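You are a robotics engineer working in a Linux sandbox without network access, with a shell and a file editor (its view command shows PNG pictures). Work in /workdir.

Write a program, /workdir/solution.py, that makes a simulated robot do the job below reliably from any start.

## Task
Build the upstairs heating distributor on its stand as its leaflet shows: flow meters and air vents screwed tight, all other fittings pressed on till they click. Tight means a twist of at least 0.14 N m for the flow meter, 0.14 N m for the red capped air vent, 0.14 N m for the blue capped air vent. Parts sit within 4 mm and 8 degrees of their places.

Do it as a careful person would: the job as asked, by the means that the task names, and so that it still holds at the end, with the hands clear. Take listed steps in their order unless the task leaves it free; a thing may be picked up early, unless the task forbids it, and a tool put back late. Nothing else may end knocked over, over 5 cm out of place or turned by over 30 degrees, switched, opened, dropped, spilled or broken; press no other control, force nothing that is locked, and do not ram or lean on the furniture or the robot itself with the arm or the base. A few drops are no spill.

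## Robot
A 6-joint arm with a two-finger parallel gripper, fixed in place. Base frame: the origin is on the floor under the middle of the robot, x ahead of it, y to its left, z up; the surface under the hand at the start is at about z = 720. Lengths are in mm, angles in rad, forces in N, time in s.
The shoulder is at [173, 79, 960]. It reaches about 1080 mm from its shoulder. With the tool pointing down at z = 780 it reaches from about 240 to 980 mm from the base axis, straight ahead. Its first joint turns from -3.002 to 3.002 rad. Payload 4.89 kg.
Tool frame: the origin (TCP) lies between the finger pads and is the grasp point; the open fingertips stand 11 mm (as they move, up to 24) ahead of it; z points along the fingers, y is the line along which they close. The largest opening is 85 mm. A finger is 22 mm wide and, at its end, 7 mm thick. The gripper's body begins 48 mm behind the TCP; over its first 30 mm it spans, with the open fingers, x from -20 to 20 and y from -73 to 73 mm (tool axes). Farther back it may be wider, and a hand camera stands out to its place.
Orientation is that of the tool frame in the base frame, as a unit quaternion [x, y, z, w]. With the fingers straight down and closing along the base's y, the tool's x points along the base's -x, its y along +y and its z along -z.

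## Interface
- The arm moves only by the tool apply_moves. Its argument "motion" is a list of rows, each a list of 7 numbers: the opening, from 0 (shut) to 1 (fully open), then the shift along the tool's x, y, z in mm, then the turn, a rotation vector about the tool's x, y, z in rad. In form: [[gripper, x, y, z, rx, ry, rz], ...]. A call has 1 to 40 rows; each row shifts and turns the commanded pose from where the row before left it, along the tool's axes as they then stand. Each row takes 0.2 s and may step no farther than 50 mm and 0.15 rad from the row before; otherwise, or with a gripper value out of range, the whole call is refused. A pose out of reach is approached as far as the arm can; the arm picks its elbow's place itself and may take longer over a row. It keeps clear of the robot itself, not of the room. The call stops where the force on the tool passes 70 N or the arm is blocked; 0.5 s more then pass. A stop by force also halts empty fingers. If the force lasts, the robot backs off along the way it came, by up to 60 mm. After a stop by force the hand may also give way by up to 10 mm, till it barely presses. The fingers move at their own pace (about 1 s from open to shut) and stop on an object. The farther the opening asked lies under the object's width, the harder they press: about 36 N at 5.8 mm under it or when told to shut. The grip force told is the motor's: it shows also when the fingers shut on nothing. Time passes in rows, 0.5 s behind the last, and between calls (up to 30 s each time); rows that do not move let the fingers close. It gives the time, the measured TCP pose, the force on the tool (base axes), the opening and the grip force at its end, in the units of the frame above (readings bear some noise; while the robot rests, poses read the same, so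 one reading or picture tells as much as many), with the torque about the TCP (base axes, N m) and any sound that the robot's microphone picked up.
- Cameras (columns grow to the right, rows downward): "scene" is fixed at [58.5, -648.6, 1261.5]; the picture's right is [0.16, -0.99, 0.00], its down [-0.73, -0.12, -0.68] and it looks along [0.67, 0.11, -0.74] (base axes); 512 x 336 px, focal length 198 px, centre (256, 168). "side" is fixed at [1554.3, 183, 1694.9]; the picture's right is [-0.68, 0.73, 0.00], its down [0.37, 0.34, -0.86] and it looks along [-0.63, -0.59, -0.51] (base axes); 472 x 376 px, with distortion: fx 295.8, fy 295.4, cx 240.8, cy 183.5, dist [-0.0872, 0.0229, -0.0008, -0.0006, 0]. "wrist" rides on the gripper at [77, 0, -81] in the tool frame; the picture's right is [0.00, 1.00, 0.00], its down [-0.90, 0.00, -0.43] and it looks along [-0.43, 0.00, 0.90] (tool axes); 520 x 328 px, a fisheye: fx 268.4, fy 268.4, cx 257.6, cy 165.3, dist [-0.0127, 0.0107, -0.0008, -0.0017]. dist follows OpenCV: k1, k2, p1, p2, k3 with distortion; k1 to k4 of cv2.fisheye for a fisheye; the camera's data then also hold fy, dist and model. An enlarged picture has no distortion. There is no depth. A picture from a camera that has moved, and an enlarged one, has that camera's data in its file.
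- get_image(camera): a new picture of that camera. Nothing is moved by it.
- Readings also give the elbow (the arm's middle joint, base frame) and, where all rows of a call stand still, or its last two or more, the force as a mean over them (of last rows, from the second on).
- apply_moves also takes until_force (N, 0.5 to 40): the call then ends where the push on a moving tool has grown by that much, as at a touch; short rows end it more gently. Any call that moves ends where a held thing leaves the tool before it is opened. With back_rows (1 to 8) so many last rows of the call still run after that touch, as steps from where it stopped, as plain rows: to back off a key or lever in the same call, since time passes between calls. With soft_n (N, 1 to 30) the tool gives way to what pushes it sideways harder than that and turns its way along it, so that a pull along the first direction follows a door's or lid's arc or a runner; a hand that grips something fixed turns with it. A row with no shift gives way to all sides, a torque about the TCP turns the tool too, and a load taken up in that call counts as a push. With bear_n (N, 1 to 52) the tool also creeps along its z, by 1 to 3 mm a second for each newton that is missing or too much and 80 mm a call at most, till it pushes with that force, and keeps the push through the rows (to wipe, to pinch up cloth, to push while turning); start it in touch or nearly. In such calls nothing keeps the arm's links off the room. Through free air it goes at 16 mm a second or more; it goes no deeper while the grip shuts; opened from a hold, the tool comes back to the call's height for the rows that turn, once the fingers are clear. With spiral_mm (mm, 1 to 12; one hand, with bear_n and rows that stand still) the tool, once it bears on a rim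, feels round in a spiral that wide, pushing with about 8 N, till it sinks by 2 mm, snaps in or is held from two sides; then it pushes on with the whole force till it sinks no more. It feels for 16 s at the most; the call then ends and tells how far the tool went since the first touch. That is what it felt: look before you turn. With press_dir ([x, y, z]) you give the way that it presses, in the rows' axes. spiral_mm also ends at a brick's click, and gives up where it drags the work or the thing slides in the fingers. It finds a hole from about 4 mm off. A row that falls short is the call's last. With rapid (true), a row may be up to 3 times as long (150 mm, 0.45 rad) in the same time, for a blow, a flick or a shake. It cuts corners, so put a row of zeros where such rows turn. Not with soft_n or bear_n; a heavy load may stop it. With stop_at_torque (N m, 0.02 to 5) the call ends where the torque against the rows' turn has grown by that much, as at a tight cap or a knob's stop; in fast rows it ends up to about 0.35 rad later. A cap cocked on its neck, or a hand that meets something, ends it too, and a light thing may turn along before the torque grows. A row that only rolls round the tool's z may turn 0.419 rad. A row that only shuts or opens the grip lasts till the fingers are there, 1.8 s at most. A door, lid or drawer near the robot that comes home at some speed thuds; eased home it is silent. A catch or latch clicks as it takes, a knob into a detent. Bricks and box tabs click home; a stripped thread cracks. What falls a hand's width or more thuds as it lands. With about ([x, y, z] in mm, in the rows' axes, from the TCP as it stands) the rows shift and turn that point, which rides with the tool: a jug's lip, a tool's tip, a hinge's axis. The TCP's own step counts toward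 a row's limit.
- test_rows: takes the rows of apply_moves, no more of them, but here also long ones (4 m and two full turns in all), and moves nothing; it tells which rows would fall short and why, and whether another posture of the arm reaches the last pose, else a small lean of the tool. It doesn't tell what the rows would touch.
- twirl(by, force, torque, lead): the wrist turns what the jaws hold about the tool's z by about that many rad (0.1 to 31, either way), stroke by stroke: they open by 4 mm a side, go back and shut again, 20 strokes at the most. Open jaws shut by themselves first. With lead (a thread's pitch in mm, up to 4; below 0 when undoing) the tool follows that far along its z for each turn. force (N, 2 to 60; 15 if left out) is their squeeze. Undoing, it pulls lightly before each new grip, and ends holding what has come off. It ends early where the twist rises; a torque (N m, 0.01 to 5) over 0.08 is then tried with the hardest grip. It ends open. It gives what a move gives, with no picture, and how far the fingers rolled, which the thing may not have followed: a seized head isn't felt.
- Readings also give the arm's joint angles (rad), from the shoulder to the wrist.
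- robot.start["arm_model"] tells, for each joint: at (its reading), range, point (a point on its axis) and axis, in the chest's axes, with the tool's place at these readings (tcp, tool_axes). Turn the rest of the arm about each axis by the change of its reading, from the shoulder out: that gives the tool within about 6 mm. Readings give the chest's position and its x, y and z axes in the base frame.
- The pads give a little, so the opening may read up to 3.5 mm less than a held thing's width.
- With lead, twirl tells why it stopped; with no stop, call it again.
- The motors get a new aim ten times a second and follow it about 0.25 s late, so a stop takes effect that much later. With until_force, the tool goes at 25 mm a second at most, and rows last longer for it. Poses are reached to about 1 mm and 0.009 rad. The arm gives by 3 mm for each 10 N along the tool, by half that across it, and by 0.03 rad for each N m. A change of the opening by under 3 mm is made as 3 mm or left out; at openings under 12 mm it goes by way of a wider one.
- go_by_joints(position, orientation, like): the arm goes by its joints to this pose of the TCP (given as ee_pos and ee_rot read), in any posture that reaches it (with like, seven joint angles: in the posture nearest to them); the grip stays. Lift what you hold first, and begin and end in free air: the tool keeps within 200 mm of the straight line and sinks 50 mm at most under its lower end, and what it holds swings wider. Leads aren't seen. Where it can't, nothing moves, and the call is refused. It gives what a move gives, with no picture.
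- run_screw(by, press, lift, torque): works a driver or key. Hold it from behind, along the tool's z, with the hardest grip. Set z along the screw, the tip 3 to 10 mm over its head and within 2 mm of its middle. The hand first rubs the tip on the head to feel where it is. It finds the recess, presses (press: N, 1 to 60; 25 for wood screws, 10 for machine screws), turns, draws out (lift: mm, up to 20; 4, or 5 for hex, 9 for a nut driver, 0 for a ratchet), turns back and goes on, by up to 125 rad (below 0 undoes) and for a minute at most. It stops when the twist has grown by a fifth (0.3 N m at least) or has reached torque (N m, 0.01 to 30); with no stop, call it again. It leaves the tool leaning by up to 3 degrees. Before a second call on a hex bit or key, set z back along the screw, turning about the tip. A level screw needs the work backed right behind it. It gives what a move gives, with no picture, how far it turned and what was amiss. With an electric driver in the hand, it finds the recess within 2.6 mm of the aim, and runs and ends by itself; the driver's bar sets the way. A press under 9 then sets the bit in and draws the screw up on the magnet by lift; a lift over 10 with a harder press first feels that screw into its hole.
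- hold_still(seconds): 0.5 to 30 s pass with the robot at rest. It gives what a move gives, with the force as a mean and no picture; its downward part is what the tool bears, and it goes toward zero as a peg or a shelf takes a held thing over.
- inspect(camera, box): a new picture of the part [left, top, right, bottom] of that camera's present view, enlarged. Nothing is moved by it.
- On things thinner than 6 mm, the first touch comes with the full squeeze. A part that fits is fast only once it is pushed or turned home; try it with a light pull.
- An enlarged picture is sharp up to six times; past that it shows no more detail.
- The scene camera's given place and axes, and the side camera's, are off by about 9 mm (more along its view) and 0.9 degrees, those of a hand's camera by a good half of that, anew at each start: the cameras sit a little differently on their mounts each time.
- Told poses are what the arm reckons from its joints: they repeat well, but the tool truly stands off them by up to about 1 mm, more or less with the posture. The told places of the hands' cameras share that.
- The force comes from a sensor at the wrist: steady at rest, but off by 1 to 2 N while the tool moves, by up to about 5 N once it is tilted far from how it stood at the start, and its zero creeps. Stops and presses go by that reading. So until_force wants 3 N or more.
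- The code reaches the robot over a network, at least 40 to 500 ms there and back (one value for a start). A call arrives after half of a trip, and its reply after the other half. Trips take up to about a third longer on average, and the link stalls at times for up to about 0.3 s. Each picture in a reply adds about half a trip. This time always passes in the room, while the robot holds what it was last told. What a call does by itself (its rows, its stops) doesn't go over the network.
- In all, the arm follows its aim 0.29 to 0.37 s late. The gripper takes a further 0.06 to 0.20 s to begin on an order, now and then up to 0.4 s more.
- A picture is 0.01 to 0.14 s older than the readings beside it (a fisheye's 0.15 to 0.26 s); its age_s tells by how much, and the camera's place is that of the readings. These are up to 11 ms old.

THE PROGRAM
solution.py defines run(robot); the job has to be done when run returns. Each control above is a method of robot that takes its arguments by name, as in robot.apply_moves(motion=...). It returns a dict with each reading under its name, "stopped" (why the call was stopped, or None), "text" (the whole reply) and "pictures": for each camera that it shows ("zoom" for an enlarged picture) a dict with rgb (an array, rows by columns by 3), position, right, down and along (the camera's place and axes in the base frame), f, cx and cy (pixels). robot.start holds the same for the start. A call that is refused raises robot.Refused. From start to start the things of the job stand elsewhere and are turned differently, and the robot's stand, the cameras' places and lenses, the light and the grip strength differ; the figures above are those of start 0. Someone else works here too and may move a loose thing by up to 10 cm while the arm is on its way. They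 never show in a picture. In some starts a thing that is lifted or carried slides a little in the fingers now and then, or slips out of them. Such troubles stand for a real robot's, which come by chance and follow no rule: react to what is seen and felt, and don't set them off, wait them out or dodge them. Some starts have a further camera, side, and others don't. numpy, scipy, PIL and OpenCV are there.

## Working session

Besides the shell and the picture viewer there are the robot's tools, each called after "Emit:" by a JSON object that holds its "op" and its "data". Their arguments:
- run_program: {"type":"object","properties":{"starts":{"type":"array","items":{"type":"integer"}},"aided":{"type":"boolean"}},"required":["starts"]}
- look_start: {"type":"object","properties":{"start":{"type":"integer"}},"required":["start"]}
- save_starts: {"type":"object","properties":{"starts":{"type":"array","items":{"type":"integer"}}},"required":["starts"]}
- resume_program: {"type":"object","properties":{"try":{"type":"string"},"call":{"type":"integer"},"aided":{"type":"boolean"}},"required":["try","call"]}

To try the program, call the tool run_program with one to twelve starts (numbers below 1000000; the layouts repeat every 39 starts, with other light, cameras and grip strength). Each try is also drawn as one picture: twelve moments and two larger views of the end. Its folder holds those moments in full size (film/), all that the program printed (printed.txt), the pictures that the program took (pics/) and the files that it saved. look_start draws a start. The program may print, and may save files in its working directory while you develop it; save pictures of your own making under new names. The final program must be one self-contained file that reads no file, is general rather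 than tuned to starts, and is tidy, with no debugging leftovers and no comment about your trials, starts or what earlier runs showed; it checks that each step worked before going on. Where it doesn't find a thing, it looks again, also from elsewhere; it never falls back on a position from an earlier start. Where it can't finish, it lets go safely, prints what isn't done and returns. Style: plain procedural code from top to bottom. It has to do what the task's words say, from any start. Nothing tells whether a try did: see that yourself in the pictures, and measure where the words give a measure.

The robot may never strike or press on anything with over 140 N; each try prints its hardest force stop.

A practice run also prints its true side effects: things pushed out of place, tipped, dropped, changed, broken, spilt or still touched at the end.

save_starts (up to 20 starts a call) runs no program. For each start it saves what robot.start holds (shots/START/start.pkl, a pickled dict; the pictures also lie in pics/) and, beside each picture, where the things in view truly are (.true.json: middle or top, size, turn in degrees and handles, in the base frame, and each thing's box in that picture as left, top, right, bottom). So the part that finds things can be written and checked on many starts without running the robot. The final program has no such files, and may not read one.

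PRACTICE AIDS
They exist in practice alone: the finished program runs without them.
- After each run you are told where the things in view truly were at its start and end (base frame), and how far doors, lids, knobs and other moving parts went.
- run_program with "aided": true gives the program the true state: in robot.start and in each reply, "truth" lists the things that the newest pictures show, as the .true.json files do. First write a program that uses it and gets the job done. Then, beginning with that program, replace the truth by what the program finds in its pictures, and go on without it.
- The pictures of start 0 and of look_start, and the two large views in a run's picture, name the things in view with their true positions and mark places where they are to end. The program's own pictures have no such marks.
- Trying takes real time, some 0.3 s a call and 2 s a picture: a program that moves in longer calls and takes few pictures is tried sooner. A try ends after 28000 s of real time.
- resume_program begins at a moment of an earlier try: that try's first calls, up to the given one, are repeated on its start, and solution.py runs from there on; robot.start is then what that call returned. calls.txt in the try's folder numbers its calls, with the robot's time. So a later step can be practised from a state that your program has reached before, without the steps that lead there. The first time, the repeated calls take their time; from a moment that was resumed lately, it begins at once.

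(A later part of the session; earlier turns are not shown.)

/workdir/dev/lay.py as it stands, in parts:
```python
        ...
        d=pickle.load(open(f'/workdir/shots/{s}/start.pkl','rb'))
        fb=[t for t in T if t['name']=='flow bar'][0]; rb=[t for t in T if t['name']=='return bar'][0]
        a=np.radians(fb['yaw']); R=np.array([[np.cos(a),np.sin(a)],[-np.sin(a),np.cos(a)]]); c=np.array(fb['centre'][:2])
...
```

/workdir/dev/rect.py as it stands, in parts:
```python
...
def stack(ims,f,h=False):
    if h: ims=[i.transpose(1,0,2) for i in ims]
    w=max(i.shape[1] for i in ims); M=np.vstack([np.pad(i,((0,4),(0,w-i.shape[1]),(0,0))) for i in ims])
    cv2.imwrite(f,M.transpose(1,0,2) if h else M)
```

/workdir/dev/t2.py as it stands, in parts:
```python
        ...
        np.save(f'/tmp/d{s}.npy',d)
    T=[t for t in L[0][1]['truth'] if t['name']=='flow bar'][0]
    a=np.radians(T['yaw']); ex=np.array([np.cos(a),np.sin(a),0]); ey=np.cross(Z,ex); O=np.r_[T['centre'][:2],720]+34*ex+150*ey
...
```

View /workdir/view/b.png

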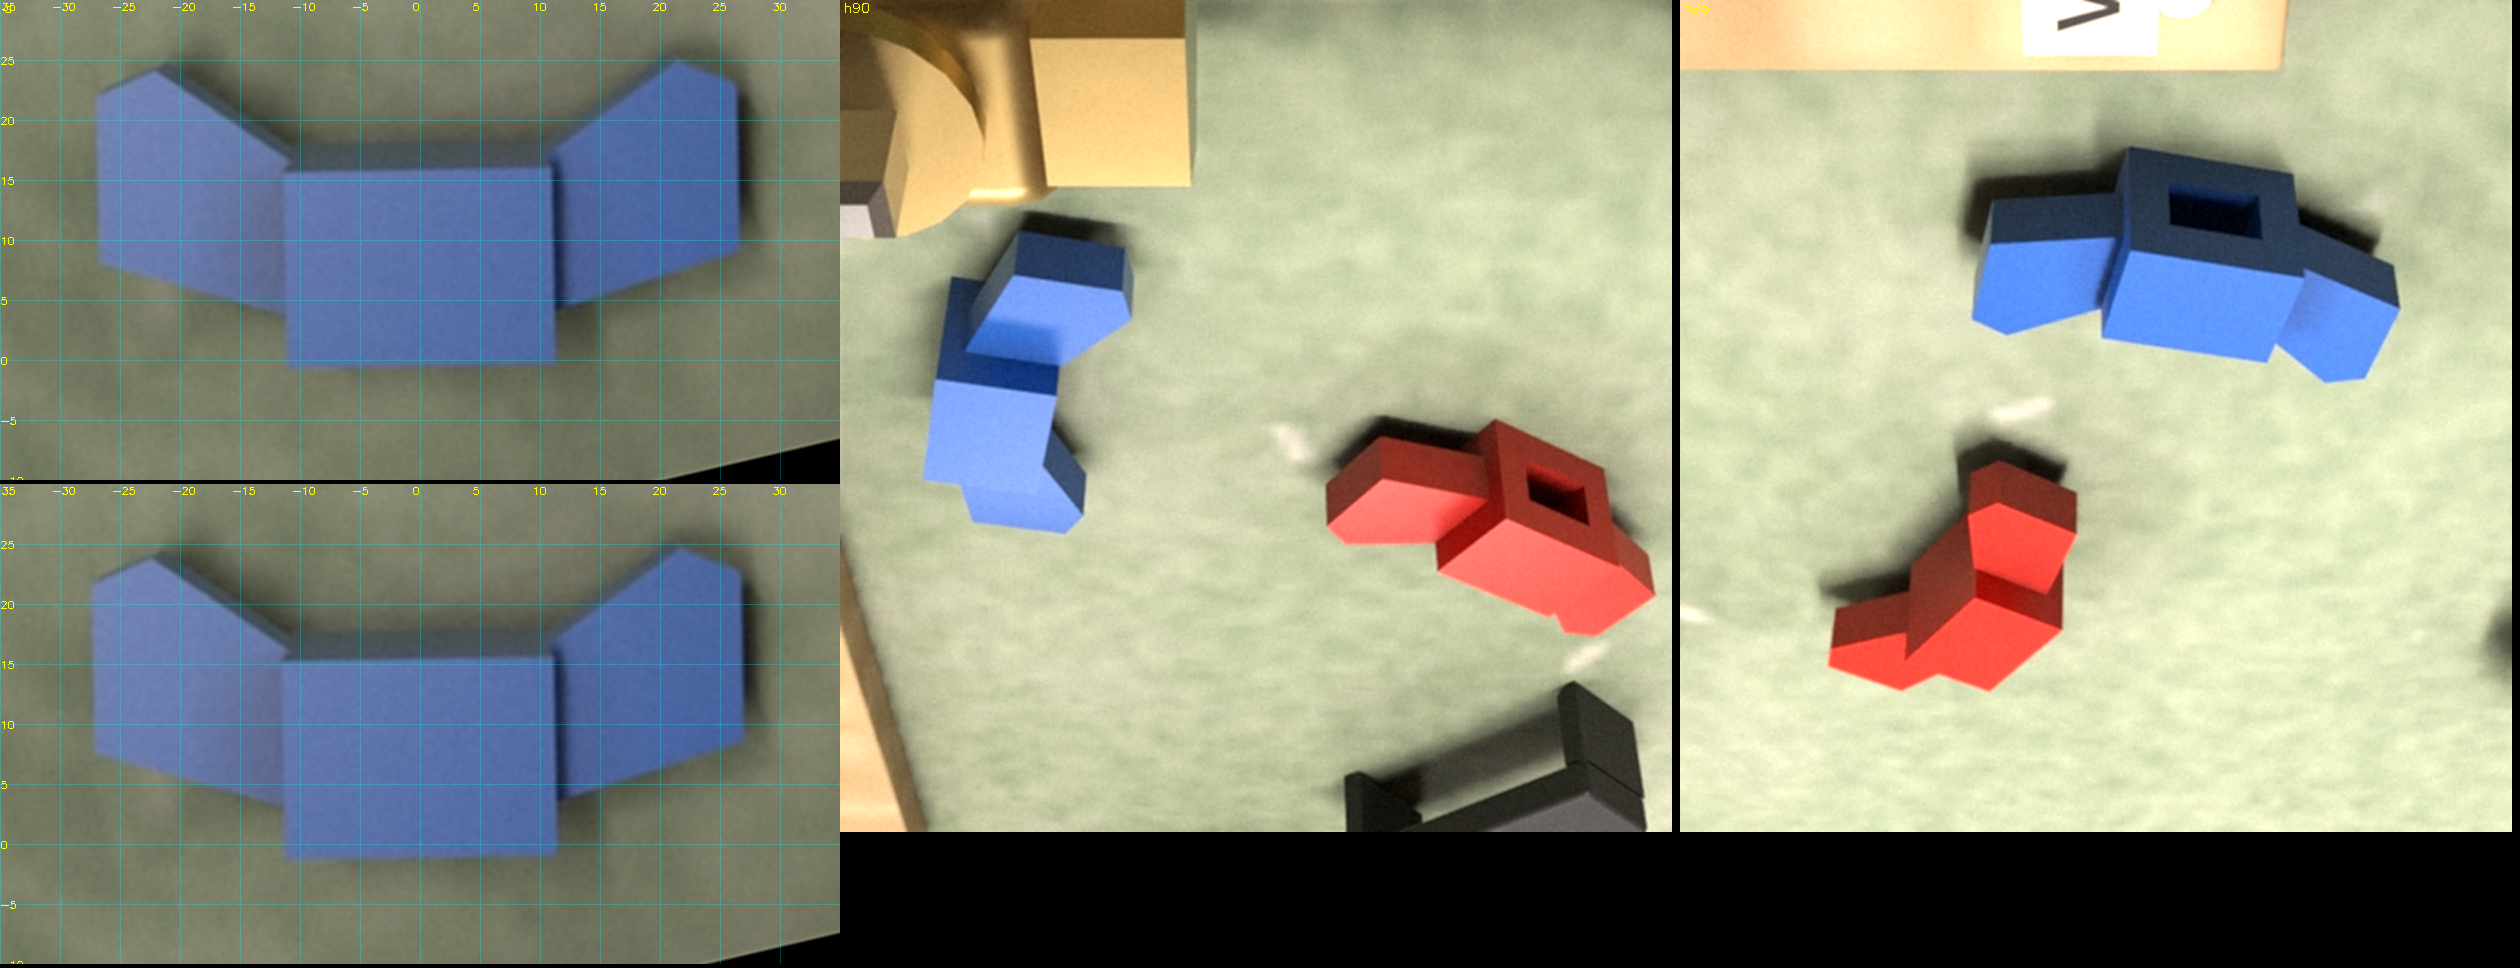

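```bash
mkdir -p /workdir/src; cd /workdir; cat > src/a_model.py <<'E'
"""Builds the upstairs heating distributor on its stand, in the order of its leaflet.

The wrist camera surveys the table, finds the stand, the bars and the fittings and maps what stands in the way.
A fitting that lies on its side is first stood up on a free spot. It is then taken from above and pressed on
till it clicks, or screwed on till it is tight. Lengths are in mm; poses are 4 x 4 matrices in the base frame.
"""
import time
from itertools import combinations, product
from types import SimpleNamespace

import cv2
import numpy as np
from scipy import ndimage
from scipy.optimize import least_squares
from scipy.spatial.transform import Rotation

S = SimpleNamespace()       # the robot, its last readings and all that is known about the table
TOP = 720.                  # height of the table
UP = np.array([0., 0., 1.])
DEG = np.pi / 180
inv = np.linalg.inv
norm = np.linalg.norm


# ---------------------------------------------------------------------------------------------- poses and shapes

def frame(x=0., y=0., z=0., yaw=0., pitch=0., roll=0.):
    """A pose, or an array of poses if the arguments are arrays."""
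    x, y, z, yaw, pitch, roll = np.broadcast_arrays(x, y, z, yaw, pitch, roll)
    turns = Rotation.from_euler('ZYX', np.stack([yaw, pitch, roll], -1).reshape(-1, 3))
    pose = np.zeros(x.shape + (4, 4))
    pose[..., :3, :3] = turns.as_matrix().reshape(x.shape + (3, 3))
    pose[..., :, 3] = np.stack([x, y, z, np.ones(x.shape)], -1)
    return pose


def placed(pose, points):
    """Points given in a pose's own axes, brought into the axes that the pose is given in."""
    return np.asarray(points, float) @ np.swapaxes(pose[..., :3, :3], -1, -2) + pose[..., None, :3, 3]


def unit(vector):
    return vector / norm(vector, axis=-1, keepdims=True)


def ramp(value, low, high):
    return np.clip((value - low) / (high - low), 0, 1)


def turn_between(a, b):
    return Rotation.from_matrix(a[:3, :3].T @ b[:3, :3]).as_rotvec()


# A shape is a list of convex solids, each one given as its corners and its paint.
GREEN, RED, BLUE, BRASS, WHITE, GREY, BLACK, ANY = range(8)


def block(xs, ys, zs, paint):
    return np.array(list(product(xs, ys, zs)), float), paint


def drum(radius, zs, paint, x=0.):
    rim = np.arange(24) * 15 * DEG
    return np.array([(x + radius * np.cos(a), radius * np.sin(a), z) for z in zs for a in rim]), paint


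def stand_shape():
    shape = [block((-180, 180), (-80, 80), (0, 12), BRASS),
             block((-35, 35), (4.75, 19.25), (12, 12.3), RED), block((-35, 35), (-78.25, -63.75), (12, 12.3), BLUE)]
    for side in (-1, 1):
        shape += [block((103 * side, 129 * side), (-75, 75), (12, 15), ANY),
                  block((105 * side, 125 * side), (-67.5, -22.5), (15, 57), ANY),
                  block((105 * side, 125 * side), (22.5, 67.5), (15, 89), ANY)]
    return shape


def bar_shape(paint):
    shape = [block((-125, 125), (-16, 16), (0, 32), ANY), block((139, 174), (-16, 16), (0, 32), BRASS),
             block((-242, -139), (-16, 16), (0, 32), BRASS)]
    shape += [block((126 * side, 139 * side), (-18, 18), (-3, 36), BRASS) for side in (-1, 1)]
    shape += [drum(13, (32, 34), paint, x) for x in PORTS] + [drum(6.5, (34, 46), BRASS, x) for x in PORTS]
    return shape + [drum(6, (32, 46), BRASS, x) for x in (VENT_X, DIAL_X, HANDLE_X)]


def vent_shape(paint):
    return [drum(13, (0, 13.5), BRASS), drum(15, (13.5, 31), BRASS), drum(15, (31, 39), paint),
            drum(14.5, (39, 43), BRASS), drum(7.5, (43, 50), paint)]


def dial_shape(paint):
    return [drum(12, (0, 14), ANY), drum(18.75, (14, 27.5), paint), drum(17, (27.5, 28), WHITE)]


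def handle_shape(paint):
    outline = ((11, 4), (27, 8), (27, 22), (22, 24), (11, 16))
    wings = [(np.array([(x, y * side, z) for x in (-5.5, 5.5) for y, z in outline]), paint) for side in (-1, 1)]
    return wings + [block((-9, 9), (-11, 11), (0, 16), paint)]


# The stand's x runs from the valve ends to the vents, its y from the return bar to the flow bar. A bar's origin
# is under the middle of its tube. A fitting's origin is the middle of its foot, and its z is up once it is on.
PORTS, VENT_X, DIAL_X, HANDLE_X = (-75, -25, 25, 75), 157, -156, -210
STAND = stand_shape()
SHAPES = {
    'flow bar': bar_shape(RED),
    'return bar': bar_shape(BLUE),
    'clip': [block((-10, 10), (-27.5, 27.5), (17, 23), BLACK), block((-10, 10), (-27.5, -23), (0, 17), BLACK),
             block((-10, 10), (23, 27.5), (0, 17), BLACK)],
    'red vent': vent_shape(RED),
    'blue vent': vent_shape(BLUE),
    'meter': [drum(12.5, (0, 13.5), BRASS), drum(13, (13.5, 30), RED), drum(7, (30, 58), ANY)],
    'actuator': [drum(19.5, (0, 13.5), GREY), drum(20, (13.5, 47), WHITE), drum(18, (47, 49), WHITE),
                 drum(6.5, (49, 51.5), BLUE)],
    'red handle': handle_shape(RED),
    'blue handle': handle_shape(BLUE),
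    'red dial': dial_shape(RED),
    'blue dial': dial_shape(BLUE),
}
CORNERS = {kind: np.vstack([corners for corners, _ in shape]) for kind, shape in SHAPES.items()}
MIDDLE = {kind: (corners.min(0) + corners.max(0)) / 2 for kind, corners in CORNERS.items()}

# The leaflet's steps. Each seat is: what goes there, on which bar (or on the stand), and its pose there.
STEPS = [
    [('flow bar', None, frame(0, 45, 62)), ('return bar', None, frame(0, -45, 29.5))],
    [('clip', bar, frame(x, 0, 16.5)) for bar in ('return bar', 'flow bar') for x in (-115, 115)],
    [('red vent', 'flow bar', frame(VENT_X, 0, 34)), ('blue vent', 'return bar', frame(VENT_X, 0, 34))]
    + [('meter', 'flow bar', frame(x, 0, 34)) for x in PORTS],
    [('actuator', 'return bar', frame(x, 0, 34)) for x in PORTS],
    [('blue handle', 'return bar', frame(HANDLE_X, 0, 34, np.pi / 2)),
     ('red handle', 'flow bar', frame(HANDLE_X, 0, 34, np.pi / 2)),
     ('blue dial', 'return bar', frame(DIAL_X, 0, 34)), ('red dial', 'flow bar', frame(DIAL_X, 0, 34))],
]


def family(kind):
    return kind.split()[-1]


def resting(kind, x, y, yaw, pitch, level=TOP):
    """The pose of a part that rests on a level with its middle over x, y, pitched about its own y."""
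    pose = frame(yaw=yaw, pitch=pitch)
    pose[..., :3, 3] -= placed(pose, [MIDDLE[kind]])[..., 0, :]
    pose[..., 0, 3] += x
    pose[..., 1, 3] += y
    pose[..., 2, 3] += level - placed(pose, CORNERS[kind])[..., 2].min(-1)
    return pose


def middle(part):
    return placed(part.pose, [MIDDLE[part.kind]])[0]


def solids_of(shape, pose):
    return [(placed(pose, corners), paint) for corners, paint in shape]


def known_solids(but=None):
    """The stand and all parts whose places are known, in the base frame."""
    solids = solids_of(STAND, S.stand)
    for part in S.parts:
        if part is not but and part is not S.held and part.pose is not None:
            solids += solids_of(SHAPES[part.kind], part.pose)
    return solids


def finger_reach(width):
    """How far the fingertips stand ahead of the TCP at an opening."""
    return np.sqrt(57.5 ** 2 - (width / 2 - 5.5) ** 2) - 33


def hand_shape(width):
    """What the wrist camera sees of the hand, in the tool's axes."""
    tip, pad = finger_reach(width), width / 2
    shape = [block((-38, 38), (-38, 38), (-62, -52), ANY)]
    for side in (-1, 1):
        shape += [block((-11.5, 11.5), (side * pad, side * (pad + 9)), (tip - 38, tip), ANY),
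                  block((-14, 14), (side * pad, side * (pad + 33)), (tip - 60, tip - 36), ANY),
                  (np.array([(x, side * y, z) for x in (-21, 21) for y, z in
                             ((pad, tip - 38), (pad + 15, tip - 40), (35, -64), (8, -64))]), ANY)]
    return shape
E
cat > src/c_vision.py <<'E'


# -------------------------------------------------------------------------------------------------------- vision

def new_view(picture):
    """A picture with its camera, its paints and the hand's pose and opening at the time."""
    told = np.eye(4)
    told[:3, :3] = Rotation.from_matrix(np.c_[picture['right'], picture['down'], picture['along']]).as_matrix()
    told[:3, 3] = picture['position']
    lens = np.array([[picture['f'], 0, picture['cx'] - .5], [0, picture['f'], picture['cy'] - .5], [0, 0, 1]])
    rgb = np.ascontiguousarray(picture['rgb'], np.uint8)
    return SimpleNamespace(rgb=rgb, told=told, lens=lens, paints=paints_of(rgb), tool=S.tool, width=S.width)


def paints_of(rgb):
    """How much each pixel looks like each paint, from 0 to 100, judged against the green of the table."""
    r, g, b = np.log(cv2.GaussianBlur(rgb.astype(np.float32), (0, 0), .8) + 6).transpose(2, 0, 1)
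    green, warm = 2 * g - r - b, r - b
    table = (green > .6 * S.tint[0]) & (green < .55) & (abs(warm - S.tint[1]) < .14) & (g > 3.7)
    if table.mean() > .08:
        S.tint = np.median(green[table]), np.median(warm[table]), np.median(g[table])
    green, warm, light = green / S.tint[0], warm - S.tint[1], g - S.tint[2]
    plain = 1 - ramp(abs(warm), .13, .26)
    red = ramp(r - g - np.maximum(g - b, 0), .05, .3) * ramp(warm, .05, .2)
    neutral = plain * (1 - ramp(green, .4, .75))
    paints = np.zeros(g.shape + (8,), np.float32)
    paints[..., GREEN] = plain - neutral
    paints[..., RED] = red
    paints[..., BLUE] = ramp(-warm, .16, .36)
    paints[..., BRASS] = ramp(warm, .13, .26) * (1 - red)
    paints[..., WHITE] = neutral * (.6 * ramp(light, -.9, -.5) + .4 * ramp(light, -.05, .15))
    paints[..., GREY] = neutral * ramp(light, -1.3, -.9) * (1 - .6 * ramp(light, -.05, .15))
    paints[..., BLACK] = (1 - ramp(light, -.8, -.45)) * (1 - ramp(abs(warm), .25, .45)) * (1 - ramp(green, .5, 1))
    paints[..., ANY] = .5 - .5 * paints[..., GREEN]
    return (100 * paints).astype(np.int8)


def camera(view):
    return view.told @ S.mount_fix


def pixels(view, points):
    seen = placed(inv(camera(view)), points) @ view.lens.T
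    return seen[..., :2] / np.maximum(seen[..., 2:], 1)


def rays(view, uv):
    return unit(np.c_[uv, np.ones(len(uv))] @ inv(view.lens).T @ camera(view)[:3, :3].T)


def fill(image, points, value):
    hull = cv2.convexHull(np.round(np.clip(points, -9000, 9000) * 16).astype(np.int32))
    cv2.fillConvexPoly(image, hull, value, cv2.LINE_8, 4)


def outline(view, solids, grow=0):
    """Which pixels of a view the solids cover."""
    mask = np.zeros(view.rgb.shape[:2], np.uint8)
    for corners, _ in solids:
        fill(mask, pixels(view, corners), 1)
    return cv2.dilate(mask, np.ones((2 * grow + 1, 2 * grow + 1), np.uint8)) > 0


def hand_outline(view):
    return outline(view, solids_of(hand_shape(view.width), view.tool), int(view.lens[0, 0] / 90))


def sample(view, image, points):
    """An image's values at the pixels where a view sees the points (rows by columns by 3); 0 outside."""
    uv = pixels(view, points).astype(np.float32)
    return cv2.remap(image.astype(np.float32), uv[..., 0], uv[..., 1], cv2.INTER_LINEAR)


def evidence(view, shape, pose, others, margin):
    """The part of a view around a shape, as each pixel's gain if a paint is drawn over what is expected there."""
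    corners = placed(pose, np.vstack([corners for corners, _ in shape]))
    eye = camera(view)[:3, 3]
    distance = norm(corners.mean(0) - eye)
    scale = view.lens[0, 0] / distance
    uv = pixels(view, corners)
    size = np.array(view.rgb.shape[1::-1])
    low = np.clip(uv.min(0) - margin * scale, 0, size - 2).astype(int)
    high = np.clip(uv.max(0) + margin * scale, low + 2, size).astype(int)
    window = np.s_[low[1]:high[1], low[0]:high[0]]
    paints = view.paints[window].astype(np.int16)
    gain = np.zeros(paints.shape[:2] + (9,), np.int16)
    gain[..., :8] = paints - paints[..., GREEN, None]
    gain[..., :ANY] -= (100 - paints[..., GREEN, None] - paints[..., :ANY]).clip(0) // 4
    hidden = (hand_outline(view) | outline(view, others, 1))[window]
    gain[hidden] = 0
    return SimpleNamespace(gain=gain.ravel(), cells=np.arange(0, gain.size, 9).reshape(hidden.shape), eye=eye,
                           lens=view.lens @ inv(camera(view))[:3], low=low, scale=scale, shown=~hidden,
                           green=paints[..., GREEN])


def drawing(patch, shape, pose):
    """The paints that a shape would show in a patch of a view; 8 where it doesn't reach."""
    image = np.full(patch.cells.shape, 8, np.uint8)
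    lens, eye = patch.lens @ pose, (patch.eye - pose[:3, 3]) @ pose[:3, 2]
    for corners, paint in sorted(shape, key=lambda solid: -abs(solid[0][0, 2] + solid[0][-1, 2] - 2 * eye)):
        seen = corners @ lens[:, :3].T + lens[:, 3]
        fill(image, seen[:, :2] / seen[:, 2:] - patch.low, paint)
    return image


def score(patches, shape, pose):
    return sum(p.gain.take(p.cells + drawing(p, shape, pose)).sum() / p.scale ** 2 for p in patches) / 100


def quality(patches, shape, pose):
    """How well a shape explains the views: inside its outline (up to 1) and round it (the share of bare table)."""
    inside, around = [np.zeros(1)], [np.zeros(1)]
    for patch in patches:
        image = drawing(patch, shape, pose)
        gap = cv2.distanceTransform((image == 8).astype(np.uint8), cv2.DIST_L2, 3) / patch.scale
        inside.append(patch.gain.take(patch.cells + image)[(image < ANY) & patch.shown])
        around.append(patch.green[(gap > 2) & (gap < 6) & patch.shown])
    return np.concatenate(inside).mean() / 100, np.concatenate(around).mean() / 100


def fit(patches, shape, pose, step, finest, free=(0, 1, 5), axes=np.eye(3)):
    """Shifts (0, 1, 2) and turns (3, 4, 5) a shape along and about the axes till it matches the patches best."""
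    corners = np.vstack([corners for corners, _ in shape])
    centre, lever = (corners.min(0) + corners.max(0)) / 2, np.ptp(corners, axis=0).max() / 3
    best = score(patches, shape, pose)
    for _ in range(60):
        moved = False
        for way, sign in product(free, (1, -1)):
            trial = pose.copy()
            if way < 3:
                trial[:3, 3] += sign * step * axes[:, way]
            else:
                trial[:3, :3] = Rotation.from_rotvec(sign * step / lever * axes[:, way - 3]).as_matrix() @ pose[:3, :3]
                trial[:3, 3] += (pose - trial)[:3, :3] @ centre
            value = score(patches, shape, trial)
            if value > best:
                best, pose, moved = value, trial, True
        if not moved:
            step /= 2
            if step < finest:
                break
    return pose, best


def crossing(a, b, uv_a, uv_b):
    """Where the rays through matching pixels of two views come closest, and by how much they miss each other."""
    eye_a, eye_b, ray_a, ray_b = camera(a)[:3, 3], camera(b)[:3, 3], rays(a, uv_a), rays(b, uv_b)
    across = np.cross(ray_a, ray_b)
    square = (across ** 2).sum(1) + 1e-9
    along = (np.cross(eye_b - eye_a, ray_b) * across).sum(1) / square
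    return eye_a + ray_a * along[:, None], across @ (eye_b - eye_a) / np.sqrt(square)


def calibrate(views):
    """Finds how the camera truly sits on the wrist: rays to the same feature must meet, on the table if it lies there."""
    sift = cv2.SIFT_create(900, contrastThreshold=.012, enable_precise_upscale=True)
    features = [sift.detectAndCompute(cv2.cvtColor(view.rgb, cv2.COLOR_RGB2GRAY), (~hand_outline(view)).astype(np.uint8))
                for view in views]
    pairs = []
    for (a, (spots_a, looks_a)), (b, (spots_b, looks_b)) in combinations(zip(views, features), 2):
        if min(len(spots_a), len(spots_b)) < 20 or not 60 < norm((a.told - b.told)[:3, 3]) < 420:
            continue
        matches = [m for m, n in cv2.BFMatcher().knnMatch(looks_a, looks_b, k=2) if m.distance < .7 * n.distance]
        if len(matches) >= 12:
            uv_a = np.array([spots_a[m.queryIdx].pt for m in matches])
            uv_b = np.array([spots_b[m.trainIdx].pt for m in matches])
            points, miss = crossing(a, b, uv_a, uv_b)
            good = (abs(miss) < 25) & (points[:, 2] > TOP - 70) & (points[:, 2] < TOP + 280)
            pairs.append((a, b, uv_a[good], uv_b[good]))

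    def misses(fix, levelling):
        S.mount_fix = frame(*fix)
        points, miss = map(np.concatenate, zip(*[crossing(*pair) for pair in pairs]))
        height = points[:, 2] - TOP
        return np.r_[miss, levelling * np.where(height < 6, height, height - 12.2).clip(-5, 5)]

    fix = np.zeros(6)
    for width, levelling in ((3, 0), (1, 0), (.4, .15)):
        fix = least_squares(misses, fix, loss='cauchy', f_scale=width, x_scale=[1, 1, 1, .003, .003, .003],
                            args=(levelling,), ftol=1e-5).x
    return np.median(abs(np.split(misses(fix, 0), 2)[0]))


def blobs(mask, cell):
    """Middle, direction, length and width of each patch of a map."""
    count, labels = cv2.connectedComponents(mask.astype(np.uint8))
    found = []
    for label in range(1, count):
        points = np.argwhere(labels == label)[:, ::-1] * cell
        if len(points) > 8:
            spread, axes = np.linalg.eigh(np.cov(points.T))
            found.append((points.mean(0), axes[:, 1], *np.sqrt(12 * spread[::-1].clip(0))))
    return found


def spot_stand(view):
    """The stand's rough pose from its red and its blue label, or None."""
    corner = camera(view)[:2, 3] - 750
    x, y = np.meshgrid(corner[0] + np.arange(0, 1500, 2.5), corner[1] + np.arange(0, 1500, 2.5))
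    plane = np.dstack([x, y, np.full(x.shape, TOP + 12)])
    labels = []
    for paint in (RED, BLUE):
        mask = cv2.morphologyEx((sample(view, view.paints[..., paint], plane) > 25).astype(np.uint8),
                                cv2.MORPH_CLOSE, np.ones((3, 3), np.uint8))
        labels.append([(centre + corner, way) for centre, way, length, width in blobs(mask, 2.5)
                       if 50 < length < 95 and width < 30])
    best, stand = .35, None
    for (red, red_way), (blue, blue_way) in product(*labels):
        across = unit(red - blue)
        if abs(norm(red - blue) - 83) < 12 and abs(across @ red_way) + abs(across @ blue_way) < .4:
            pose = frame(*(red - 12 * across), TOP, np.arctan2(-across[0], across[1]))
            patches = [evidence(view, STAND, pose, [], 30)]
            pose = fit(patches, STAND, pose, 4, 1)[0]
            if quality(patches, STAND, pose)[0] > best:
                best, stand = quality(patches, STAND, pose)[0], pose
    return stand


def spot_bar(kind, views):
    """A loose bar's pose from its row of four rings, or None."""
    shape, paint = SHAPES[kind], RED if kind == 'flow bar' else BLUE
    guesses = []
    for view in views:
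        mask = cv2.morphologyEx((sample(view, view.paints[..., paint], S.grid + 46 * UP) > 40).astype(np.uint8),
                                cv2.MORPH_CLOSE, np.ones((5, 5), np.uint8))
        rings = np.array([centre for centre, _, length, _ in blobs(mask, CELL) if 14 < length < 42]).reshape(-1, 2)
        for a, b in combinations(rings, 2):
            if abs(norm(a - b) - 150) < 10 and all(norm(rings - (a + (b - a) * k / 3), axis=1).min() < 8 for k in (1, 2)):
                guesses += [S.map_pose @ frame(*(a + b) / 2, 12, np.arctan2(*way[::-1])) for way in (a - b, b - a)]
    if not guesses:
        return None
    guesses = guesses[:12]
    views = best_views(views, np.median([pose[:3, 3] for pose in guesses], 0), 4)
    pose = max(guesses, key=lambda guess: score([evidence(view, shape, guess, [], 0) for view in views], shape, guess))
    patches = [evidence(view, shape, pose, [], 15) for view in views]
    pose = fit(patches, shape, pose, 2, .2, (0, 1, 2, 5), pose[:3, :3])[0]
    return pose if quality(patches, shape, pose)[0] > .3 else None


def best_views(views, point, count):
    """The views that show a point most closely and steeply, clear of the hand and of the picture's edges."""
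    ranked = []
    for view in views:
        ray = camera(view)[:3, 3] - point
        uv = pixels(view, point + 35 * np.array([[0, 0, 0], [1, 0, 0], [-1, 0, 0], [0, 1, 0], [0, -1, 0]])).astype(int)
        if (uv >= 0).all() and (uv < view.rgb.shape[1::-1]).all() and not hand_outline(view)[uv[:, 1], uv[:, 0]].any():
            line = point + np.linspace(.2, .8, 25)[:, None] * ray
            if (line[:, 2] - TOP > S.clutter[cells_of(line)]).all():
                ranked.append((unit(ray)[2] ** 3 * np.sqrt(view.lens[0, 0] / norm(ray)), len(ranked), view))
    return [view for _, _, view in sorted(ranked, reverse=True)[:count]]


def stereo_points(a, b):
    """The surface points that two neighbouring views agree on."""
    eye_a, eye_b = camera(a), camera(b)
    baseline, right = norm((eye_b - eye_a)[:3, 3]), unit((eye_b - eye_a)[:3, 3])
    down = unit(np.cross((eye_a + eye_b)[:3, 2], right))
    axes = np.c_[right, down, np.cross(right, down)]
    lens = np.array([[330, 0, 540], [0, 330, 330], [0, 0, 1.]])
    images = [cv2.warpPerspective(view.rgb * ~hand_outline(view)[..., None],
                                  lens @ axes.T @ eye[:3, :3] @ inv(view.lens), (880, 660))
              for view, eye in ((a, eye_a), (b, eye_b))]
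    matcher = cv2.StereoSGBM_create(0, 16 * int(baseline / 9.6 + 1), 5, P1=600, P2=3200, disp12MaxDiff=1, preFilterCap=31,
                                    uniquenessRatio=12, speckleWindowSize=200, speckleRange=2,
                                    mode=cv2.STEREO_SGBM_MODE_SGBM_3WAY)
    shift = matcher.compute(*images) / 16
    v, u = np.nonzero((shift > 20) & (cv2.erode(images[0].max(2), np.ones((7, 7), np.uint8)) > 0))
    return eye_a[:3, 3] + (np.c_[u, v, np.ones(len(u))] @ inv(lens).T * (330 * baseline / shift[v, u])[:, None]) @ axes.T


def bare_table(view, points):
    """For each point (rows by columns by 3), whether the view sees the table's green through it."""
    return sample(view, cv2.erode(((view.paints[..., GREEN] > 75) & ~hand_outline(view)).astype(np.uint8),
                                  np.ones((2, 2), np.uint8)), points) > .99


def map_clutter(views):
    """Maps the height of all that stands on the table, and where the table is bare."""
    heights = [np.zeros(S.grid.shape[:2], np.float32)] * 2
    for a, b in zip(views, views[1:]):
        if 50 < norm((a.told - b.told)[:3, 3]) < 190 and norm(turn_between(a.told, b.told)) < .7:
            points = stereo_points(a, b)
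            points = points[(points[:, 2] > TOP + 6) & (points[:, 2] < TOP + 330)]
            points = np.resize(points, (len(points) // 100 + 1, 100, 3))
            points = points[sum(bare_table(view, points) for view in views) == 0]
            heights.append(np.zeros_like(heights[0]))
            np.maximum.at(heights[-1], cells_of(points), points[:, 2] - TOP)
    near = [cv2.dilate(height, np.ones((3, 3), np.uint8)) for height in heights]
    agreed = [height * (sum((abs(other - height) < 6 + height / 15) & (other > 0) for other in near) >= 2) for height in heights]
    S.clutter = cv2.morphologyEx(np.max(agreed, 0), cv2.MORPH_CLOSE, np.ones((3, 3), np.uint8))
    tall = cv2.morphologyEx(S.clutter * (S.clutter > 70), cv2.MORPH_CLOSE, np.ones((13, 13), np.uint8))
    S.clutter = np.maximum(S.clutter, tall)
    S.bare = sum(bare_table(view, S.grid) for view in views) >= 1


def seeds(views, paint):
    """Points over the table where the views show a lump of a paint, with bare table near it and nothing known on it."""
    total, weight, green = np.zeros((3,) + S.grid.shape[:2], np.float32)
    plane = S.grid + 20 * UP
    solids = known_solids()
    for view in views:
        shown = ~hand_outline(view) & ~outline(view, solids)
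        trust = sample(view, shown, plane) * unit(camera(view)[:3, 3] - plane)[..., 2] ** 16
        total += trust * sample(view, view.paints[..., paint], plane)
        green += trust * sample(view, view.paints[..., GREEN], plane)
        weight += trust
    lumps = cv2.GaussianBlur(total / (weight + 1e-4), (0, 0), 6 / CELL)
    peaks = (lumps > 20) & (lumps == cv2.dilate(lumps, np.ones((11, 11), np.uint8))) & (S.clutter < 70)
    peaks &= cv2.blur(green, (33, 33)) > 25 * cv2.blur(weight, (33, 33))
    return plane[peaks]


def match_part(kind, pitches, seed, paint, views, others):
    """The resting pose of a kind that fits the views best with its paint near a seed, with its score and quality."""
    shape = SHAPES[kind]
    anchor = np.mean([corners.mean(0) for corners, own in shape if own == paint], 0)
    patches = [evidence(view, shape, resting(kind, *seed[:2], 0, 0), others, 45) for view in views]
    guesses = []
    for pitch in pitches:
        spins = 1 if pitch % np.pi == 0 and family(kind) not in ('clip', 'handle') else 16
        for pose in resting(kind, 0, 0, np.arange(spins) * np.pi / 8, pitch):
            pose[:2, 3] += seed[:2] - placed(pose, [anchor])[0, :2]
            guesses.append((score(patches, shape, pose), len(guesses), pose))
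    fits = [fit(patches, shape, pose, 3, 1) for _, _, pose in sorted(guesses, reverse=True)[:4]]
    pose, value = fit(patches, shape, max(fits, key=lambda found: found[1])[0], 1, .3)
    return SimpleNamespace(kind=kind, pose=pose, score=value / len(views), quality=quality(patches, shape, pose))


PITCHES = {'clip': (0, np.pi / 2, np.pi), 'vent': (np.pi / 2, 0), 'meter': (np.pi / 2, 0), 'actuator': (np.pi / 2, 0),
           'handle': (np.pi / 2, 0, np.pi), 'dial': (0, np.pi / 2, np.pi)}
SEED_PAINTS = {RED: ('meter', 'red vent', 'red handle'), BLUE: ('blue vent', 'blue handle'), BLACK: ('clip',),
               WHITE: ('actuator', 'red dial', 'blue dial')}


def spot_fittings(views):
    """Gives poses to the fittings that are missing, as far as the views show them."""
    missing = [part for part in S.parts if part.pose is None]
    others, found = known_solids(), []
    for paint, kinds in SEED_PAINTS.items():
        kinds = [kind for kind in kinds if any(part.kind == kind for part in missing)]
        for seed in seeds(views, paint) if kinds else []:
            near = best_views(views, seed, 3)
            found += [match_part(kind, PITCHES[family(kind)], seed, paint, near, others) for kind in kinds if near]
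    distinct = []
    for match in sorted(found, key=lambda match: -match.score):
        if min(match.quality) > .3 and all(norm(middle(match) - middle(other)) > 22 for other in distinct):
            distinct.append(match)
    for match in sorted(distinct, key=lambda match: -sum(match.quality)):
        for part in missing:
            if part.kind == match.kind and part.pose is None:
                part.pose = match.pose
                break
    return distinct
E
cat > src/b_space.py <<'E'


# ---------------------------------------------------------------------------------------------------- free space

CELL = 2.5


def lay_grid():
    """Lays the maps' grid over the table, round the stand."""
    S.map_pose = S.stand @ frame(-650, -450)
    x, y = np.meshgrid(np.arange(0, 1400, CELL), np.arange(0, 950, CELL))
    S.grid = placed(S.map_pose, np.dstack([x, y, 0 * x]))
    S.clutter = np.zeros(x.shape, np.float32)


def cells_of(points):
    """Row and column of the maps under each point."""
    cells = np.rint((points[..., :2] - S.map_pose[:2, 3]) @ S.map_pose[:2, :2] / CELL).astype(int)
    return cells[..., 1].clip(0, S.grid.shape[0] - 1), cells[..., 0].clip(0, S.grid.shape[1] - 1)
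E
cat > dev/off.py <<'E'
# offline helpers: load the source parts as one module
import sys,glob,types,pickle,time,numpy as np,cv2
from scipy.spatial.transform import Rotation as Rot
np.set_printoptions(precision=2,suppress=True,linewidth=200)
M=types.ModuleType('M'); SRC=''.join(open(f).read() for f in sorted(glob.glob('/workdir/src/*.py')))
open('/tmp/joined.py','w').write(SRC); exec(compile(SRC,'/tmp/joined.py','exec'),M.__dict__); S=M.S
NAMES={'saddle clip':'clip','flow meter':'meter','red capped air vent':'red vent','blue capped air vent':'blue vent','valve actuator':'actuator','flow bar':'flow bar','return bar':'return bar','red dial thermometer':'red dial','blue dial thermometer':'blue dial'}
def overlay(view,solids,im=None,col=(0,255,255)):
    im=view.rgb[...,::-1].copy() if im is None else im
    for c,p in solids:
        cv2.polylines(im,[cv2.convexHull(np.round(M.pixels(view,c)*16).clip(-9e4,9e4).astype(np.int32))],True,col,1,cv2.LINE_AA,4)
    return im
PAL=np.array([[0,160,0],[0,0,255],[255,60,0],[0,180,255],[255,255,255],[130,130,130],[120,0,120],[0,0,0]],float)
def paintim(view): return np.clip(view.paints.astype(float)/100@PAL,0,255).astype(np.uint8)
def montage(ims,cols,f,sc=1):
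    h=max(i.shape[0] for i in ims); w=max(i.shape[1] for i in ims); ims=[np.pad(i,((0,h-i.shape[0]),(0,w-i.shape[1]),(0,0))) for i in ims]
    ims+=[ims[0]*0]*(-len(ims)%cols); m=np.vstack([np.hstack(ims[i:i+cols]) for i in range(0,len(ims),cols)])
    cv2.imwrite(f,m if sc==1 else cv2.resize(m,None,fx=sc,fy=sc,interpolation=cv2.INTER_AREA))
def heat(H): return cv2.applyColorMap(np.clip(np.sqrt(H[::-1].clip(0)/300)*255,0,255).astype(np.uint8),cv2.COLORMAP_TURBO)
E
cat > dev/t3.py <<'E'
import sys; sys.path.insert(0,'dev')
from off import *
MOUNT=np.eye(4); MOUNT[:3,:3]=[[0,-.90277,-.43014],[1,0,0],[0,-.43014,.90277]]; MOUNT[:3,3]=77,0,-81.5
def load(s):
    L=pickle.load(open(f'runs/013_start{s}/log.pkl','rb')); S.tint=(.24,.14,5.); S.width=85; S.mount_fix=np.eye(4); V=[]; S.held=None; S.tool=None
    for tag,r in L[1:]:
        v=M.new_view(r['pictures']['zoom']); v.tool=v.told@np.linalg.inv(MOUNT); V.append(v)
    return V,L[0][1]['truth']
maps=[];ims=[]
for s in map(int,sys.argv[1:]):
    V,T=load(s); t=time.time()
    S.stand=M.spot_stand(V[0]); s0=S.stand; print(s,'tint',np.array(S.tint),'t',time.time()-t)
    V=V[1:]; print('calib',M.calibrate(V),S.mount_fix[:3,3],'t',time.time()-t)
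    M.lay_grid(); M.map_clutter(V); print('t',time.time()-t)
    P=[M.evidence(v,M.STAND,S.stand,[],25) for v in V[-6:]]; S.stand=M.fit(P,M.STAND,S.stand,2,.1)[0]
    fb=[x for x in T if x['name']=='flow bar'][0]; a=np.radians(fb['yaw']); ts=M.frame(*fb['centre'][:2],720,a)@M.frame(34,150)
    for x in (s0,S.stand): e=np.linalg.inv(ts)@x; print('stand',e[:3,3],np.degrees(e[1,0]).round(2),M.quality(P,M.STAND,x))
    S.parts=[types.SimpleNamespace(kind=k,pose=None) for st in M.STEPS for k,_,_ in st]
    for p in S.parts[:2]: p.pose=M.spot_bar(p.kind,V)
    print('t',time.time()-t); D=M.spot_fittings(V); print('t',time.time()-t)
    for m in D:
        c=M.middle(m); used=any(p.pose is m.pose for p in S.parts)
        if not used: print('  unused',m.kind,M.placed(np.linalg.inv(S.stand),[c])[0].round(),round(m.score),np.array(m.quality))
    for p in S.parts:
        if p.pose is None: print('  MISSING',p.kind); continue
        c=M.middle(p); m=[m for m in D if m.pose is p.pose]; tt=[x for x in T if NAMES[x['name']]==p.kind]; txt=''
        if tt:
            x=min(tt,key=lambda x:np.linalg.norm(c[:2]-x['centre'][:2])); ax=p.pose[:3,2] if x['tilt']>45 else p.pose[:3,0]
            dy=(np.degrees(np.arctan2(ax[1],ax[0]))-x['yaw']+180)%360-180; dy=(dy+90)%180-90 if p.kind=='clip' else dy
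            txt=f"err {(c-x['centre']).round(1)} yaw {dy:.1f}"
        print(f"  {p.kind:12s} zz {p.pose[2,2]:5.2f}",(round(m[0].score),np.array(m[0].quality)) if m else '',txt)
    maps.append(np.hstack([heat(S.clutter),heat(S.bare*100.)]))
    for k in (2,5,12): ims+=[overlay(V[k],M.known_solids()+M.solids_of(M.hand_shape(85),V[k].tool))]
    ims.append(paintim(V[5]))
montage(maps,1,'view/a.png'); montage(ims,4,'view/b.png')
E
python dev/t3.py 13 26
```

```text
13 tint [0.24 0.18 4.96] t 0.04561781883239746
calib 0.27493398404402786 [0.03 6.28 7.49] t 2.065795421600342
t 4.479857921600342
stand [12.17  5.44  0.  ] 0.39 (np.float64(0.677301130586082), np.float64(0.5606310948345612))
stand [0.24 0.22 0.  ] 0.03 (np.float64(0.8947962593852563), np.float64(0.9812213241897298))
t 5.4132702350616455
t 14.846363544464111
  unused actuator [497. 365.  20.] 2163 [0.64 0.33]
  unused actuator [ 598. -115.   20.] 1197 [0.41 0.61]
  unused actuator [ 741. -116.   20.] 1034 [0.32 0.64]
  unused red handle [ 452. -210.   12.] 679 [0.49 0.73]
  unused red handle [ 454. -143.   12.] 653 [0.51 0.74]
  unused clip [ 738. -175.   12.] 628 [0.32 0.37]
  unused actuator [-215.  194.   20.] 210 [0.83 0.66]
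  flow bar     zz  1.00  err [-0.1  0.5  2.5] yaw -0.1
  return bar   zz  1.00  err [-1.   1.4  2.2] yaw -0.4
  clip         zz  0.00 (26, array([0.49, 0.83])) err [243.2  62.1  -1. ] yaw -74.9
  clip         zz  0.00 (1, array([0.36, 0.92])) err [248.4 147.7  -1. ] yaw -79.6
  clip         zz  0.00 (20, array([0.43, 0.75])) err [289.1 105.5  -1. ] yaw 33.9
  clip         zz  0.00 (18, array([0.53, 0.48])) err [308.9 123.6  -1. ] yaw 86.0
  red vent     zz  0.00 (1127, array([0.7 , 0.96])) err [-0.   0.9  0. ] yaw -0.4
  blue vent    zz  0.00 (834, array([0.46, 0.67])) err [0.6 0.4 0. ] yaw 1.1
  meter        zz  0.00 (938, array([0.77, 0.98])) err [0.  0.3 0. ] yaw 0.2
  meter        zz  0.00 (762, array([0.69, 0.98])) err [0.2 0.1 0. ] yaw -0.9
  meter        zz  0.00 (703, array([0.59, 0.95])) err [-0.7  1.4  0. ] yaw 2.2
  meter        zz  0.00 (954, array([0.6 , 0.89])) err [-0.7  0.9  0. ] yaw 1.9
  actuator     zz  0.00 (1831, array([0.77, 0.98])) err [ 0.4 -0.1  0. ] yaw 1.0
  actuator     zz  0.00 (2108, array([0.83, 0.91])) err [-0.2  1.9  0. ] yaw -1.1
  actuator     zz  0.00 (1783, array([0.7, 1. ])) err [ 0.1 -0.6  0. ] yaw 0.4
  actuator     zz  0.00 (1690, array([0.67, 1.  ])) err [0.9 0.1 0. ] yaw 1.3
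  blue handle  zz  0.00 (1559, array([0.93, 0.76])) 
  red handle   zz -1.00 (830, array([0.73, 0.65])) 
  blue dial    zz  1.00 (784, array([0.5 , 0.95])) 
  red dial     zz  1.00 (1300, array([0.76, 0.68])) 
26 tint [0.21 0.11 5.2 ] t 0.05021834373474121
calib 0.3627256008428519 [-4.95 -6.89  0.06] t 1.967073917388916
t 4.382440567016602
stand [ 8.03 -2.46  0.  ] 1.06 (np.float64(0.7110665954068636), np.float64(0.745150716652693))
stand [-0.54  0.64  0.  ] 0.11 (np.float64(0.8683943263627014), np.float64(0.9954603555022967))
t 5.3618669509887695
t 15.508751630783081
  unused actuator [495. 224.  20.] 1932 [0.81 0.33]
  unused actuator [728. 220.  20.] 1417 [0.61 0.41]
  unused actuator [ 599. -117.   20.] 897 [0.32 0.51]
  unused red dial [294. 162.  14.] 796 [0.56 0.33]
  unused red handle [ 454. -215.   12.] 684 [0.51 0.72]
  unused red handle [ 453. -142.   12.] 652 [0.51 0.75]
  flow bar     zz  1.00  err [-1.2 -0.6  0. ] yaw 0.0
  return bar   zz  1.00  err [-0.8  0.7  0.5] yaw -0.3
  clip         zz  0.00 (52, array([0.88, 0.64])) err [284.  100.8  -1. ] yaw 77.7
  clip         zz  1.00 (74, array([0.56, 0.62])) err [132.2  41.3   0.5] yaw -87.3
  MISSING clip
  MISSING clip
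  red vent     zz  0.00 (1208, array([0.71, 0.99])) err [ 0.3 -0.1  0. ] yaw 1.2
  blue vent    zz  0.00 (669, array([0.42, 0.96])) err [ 0.1 -0.3  0. ] yaw -2.0
  meter        zz  0.00 (796, array([0.71, 0.98])) err [ 0.7 -0.2  0. ] yaw -0.1
  meter        zz  0.00 (760, array([0.69, 0.96])) err [0.4 1.  0. ] yaw -0.2
  meter        zz  0.00 (737, array([0.6 , 0.97])) err [0.2 0.1 0. ] yaw -0.6
  meter        zz  0.00 (698, array([0.56, 0.89])) err [-0.8  0.2  0. ] yaw -0.9
  actuator     zz  0.00 (1827, array([0.74, 0.99])) err [0.  0.3 0. ] yaw 1.0
  actuator     zz  0.00 (1642, array([0.69, 0.99])) err [-0.2  0.5  0. ] yaw 1.4
  actuator     zz  0.00 (1571, array([0.65, 1.  ])) err [0.2 0.  0. ] yaw -1.3
  actuator     zz  0.00 (1745, array([0.69, 0.96])) err [ 0.2 -1.   0. ] yaw 2.3
  blue handle  zz  1.00 (1181, array([0.81, 0.88])) 
  red handle   zz  1.00 (854, array([0.73, 0.65])) 
  blue dial    zz  1.00 (1516, array([0.85, 0.99])) 
  red dial     zz  1.00 (1259, array([0.84, 0.93])) 
```

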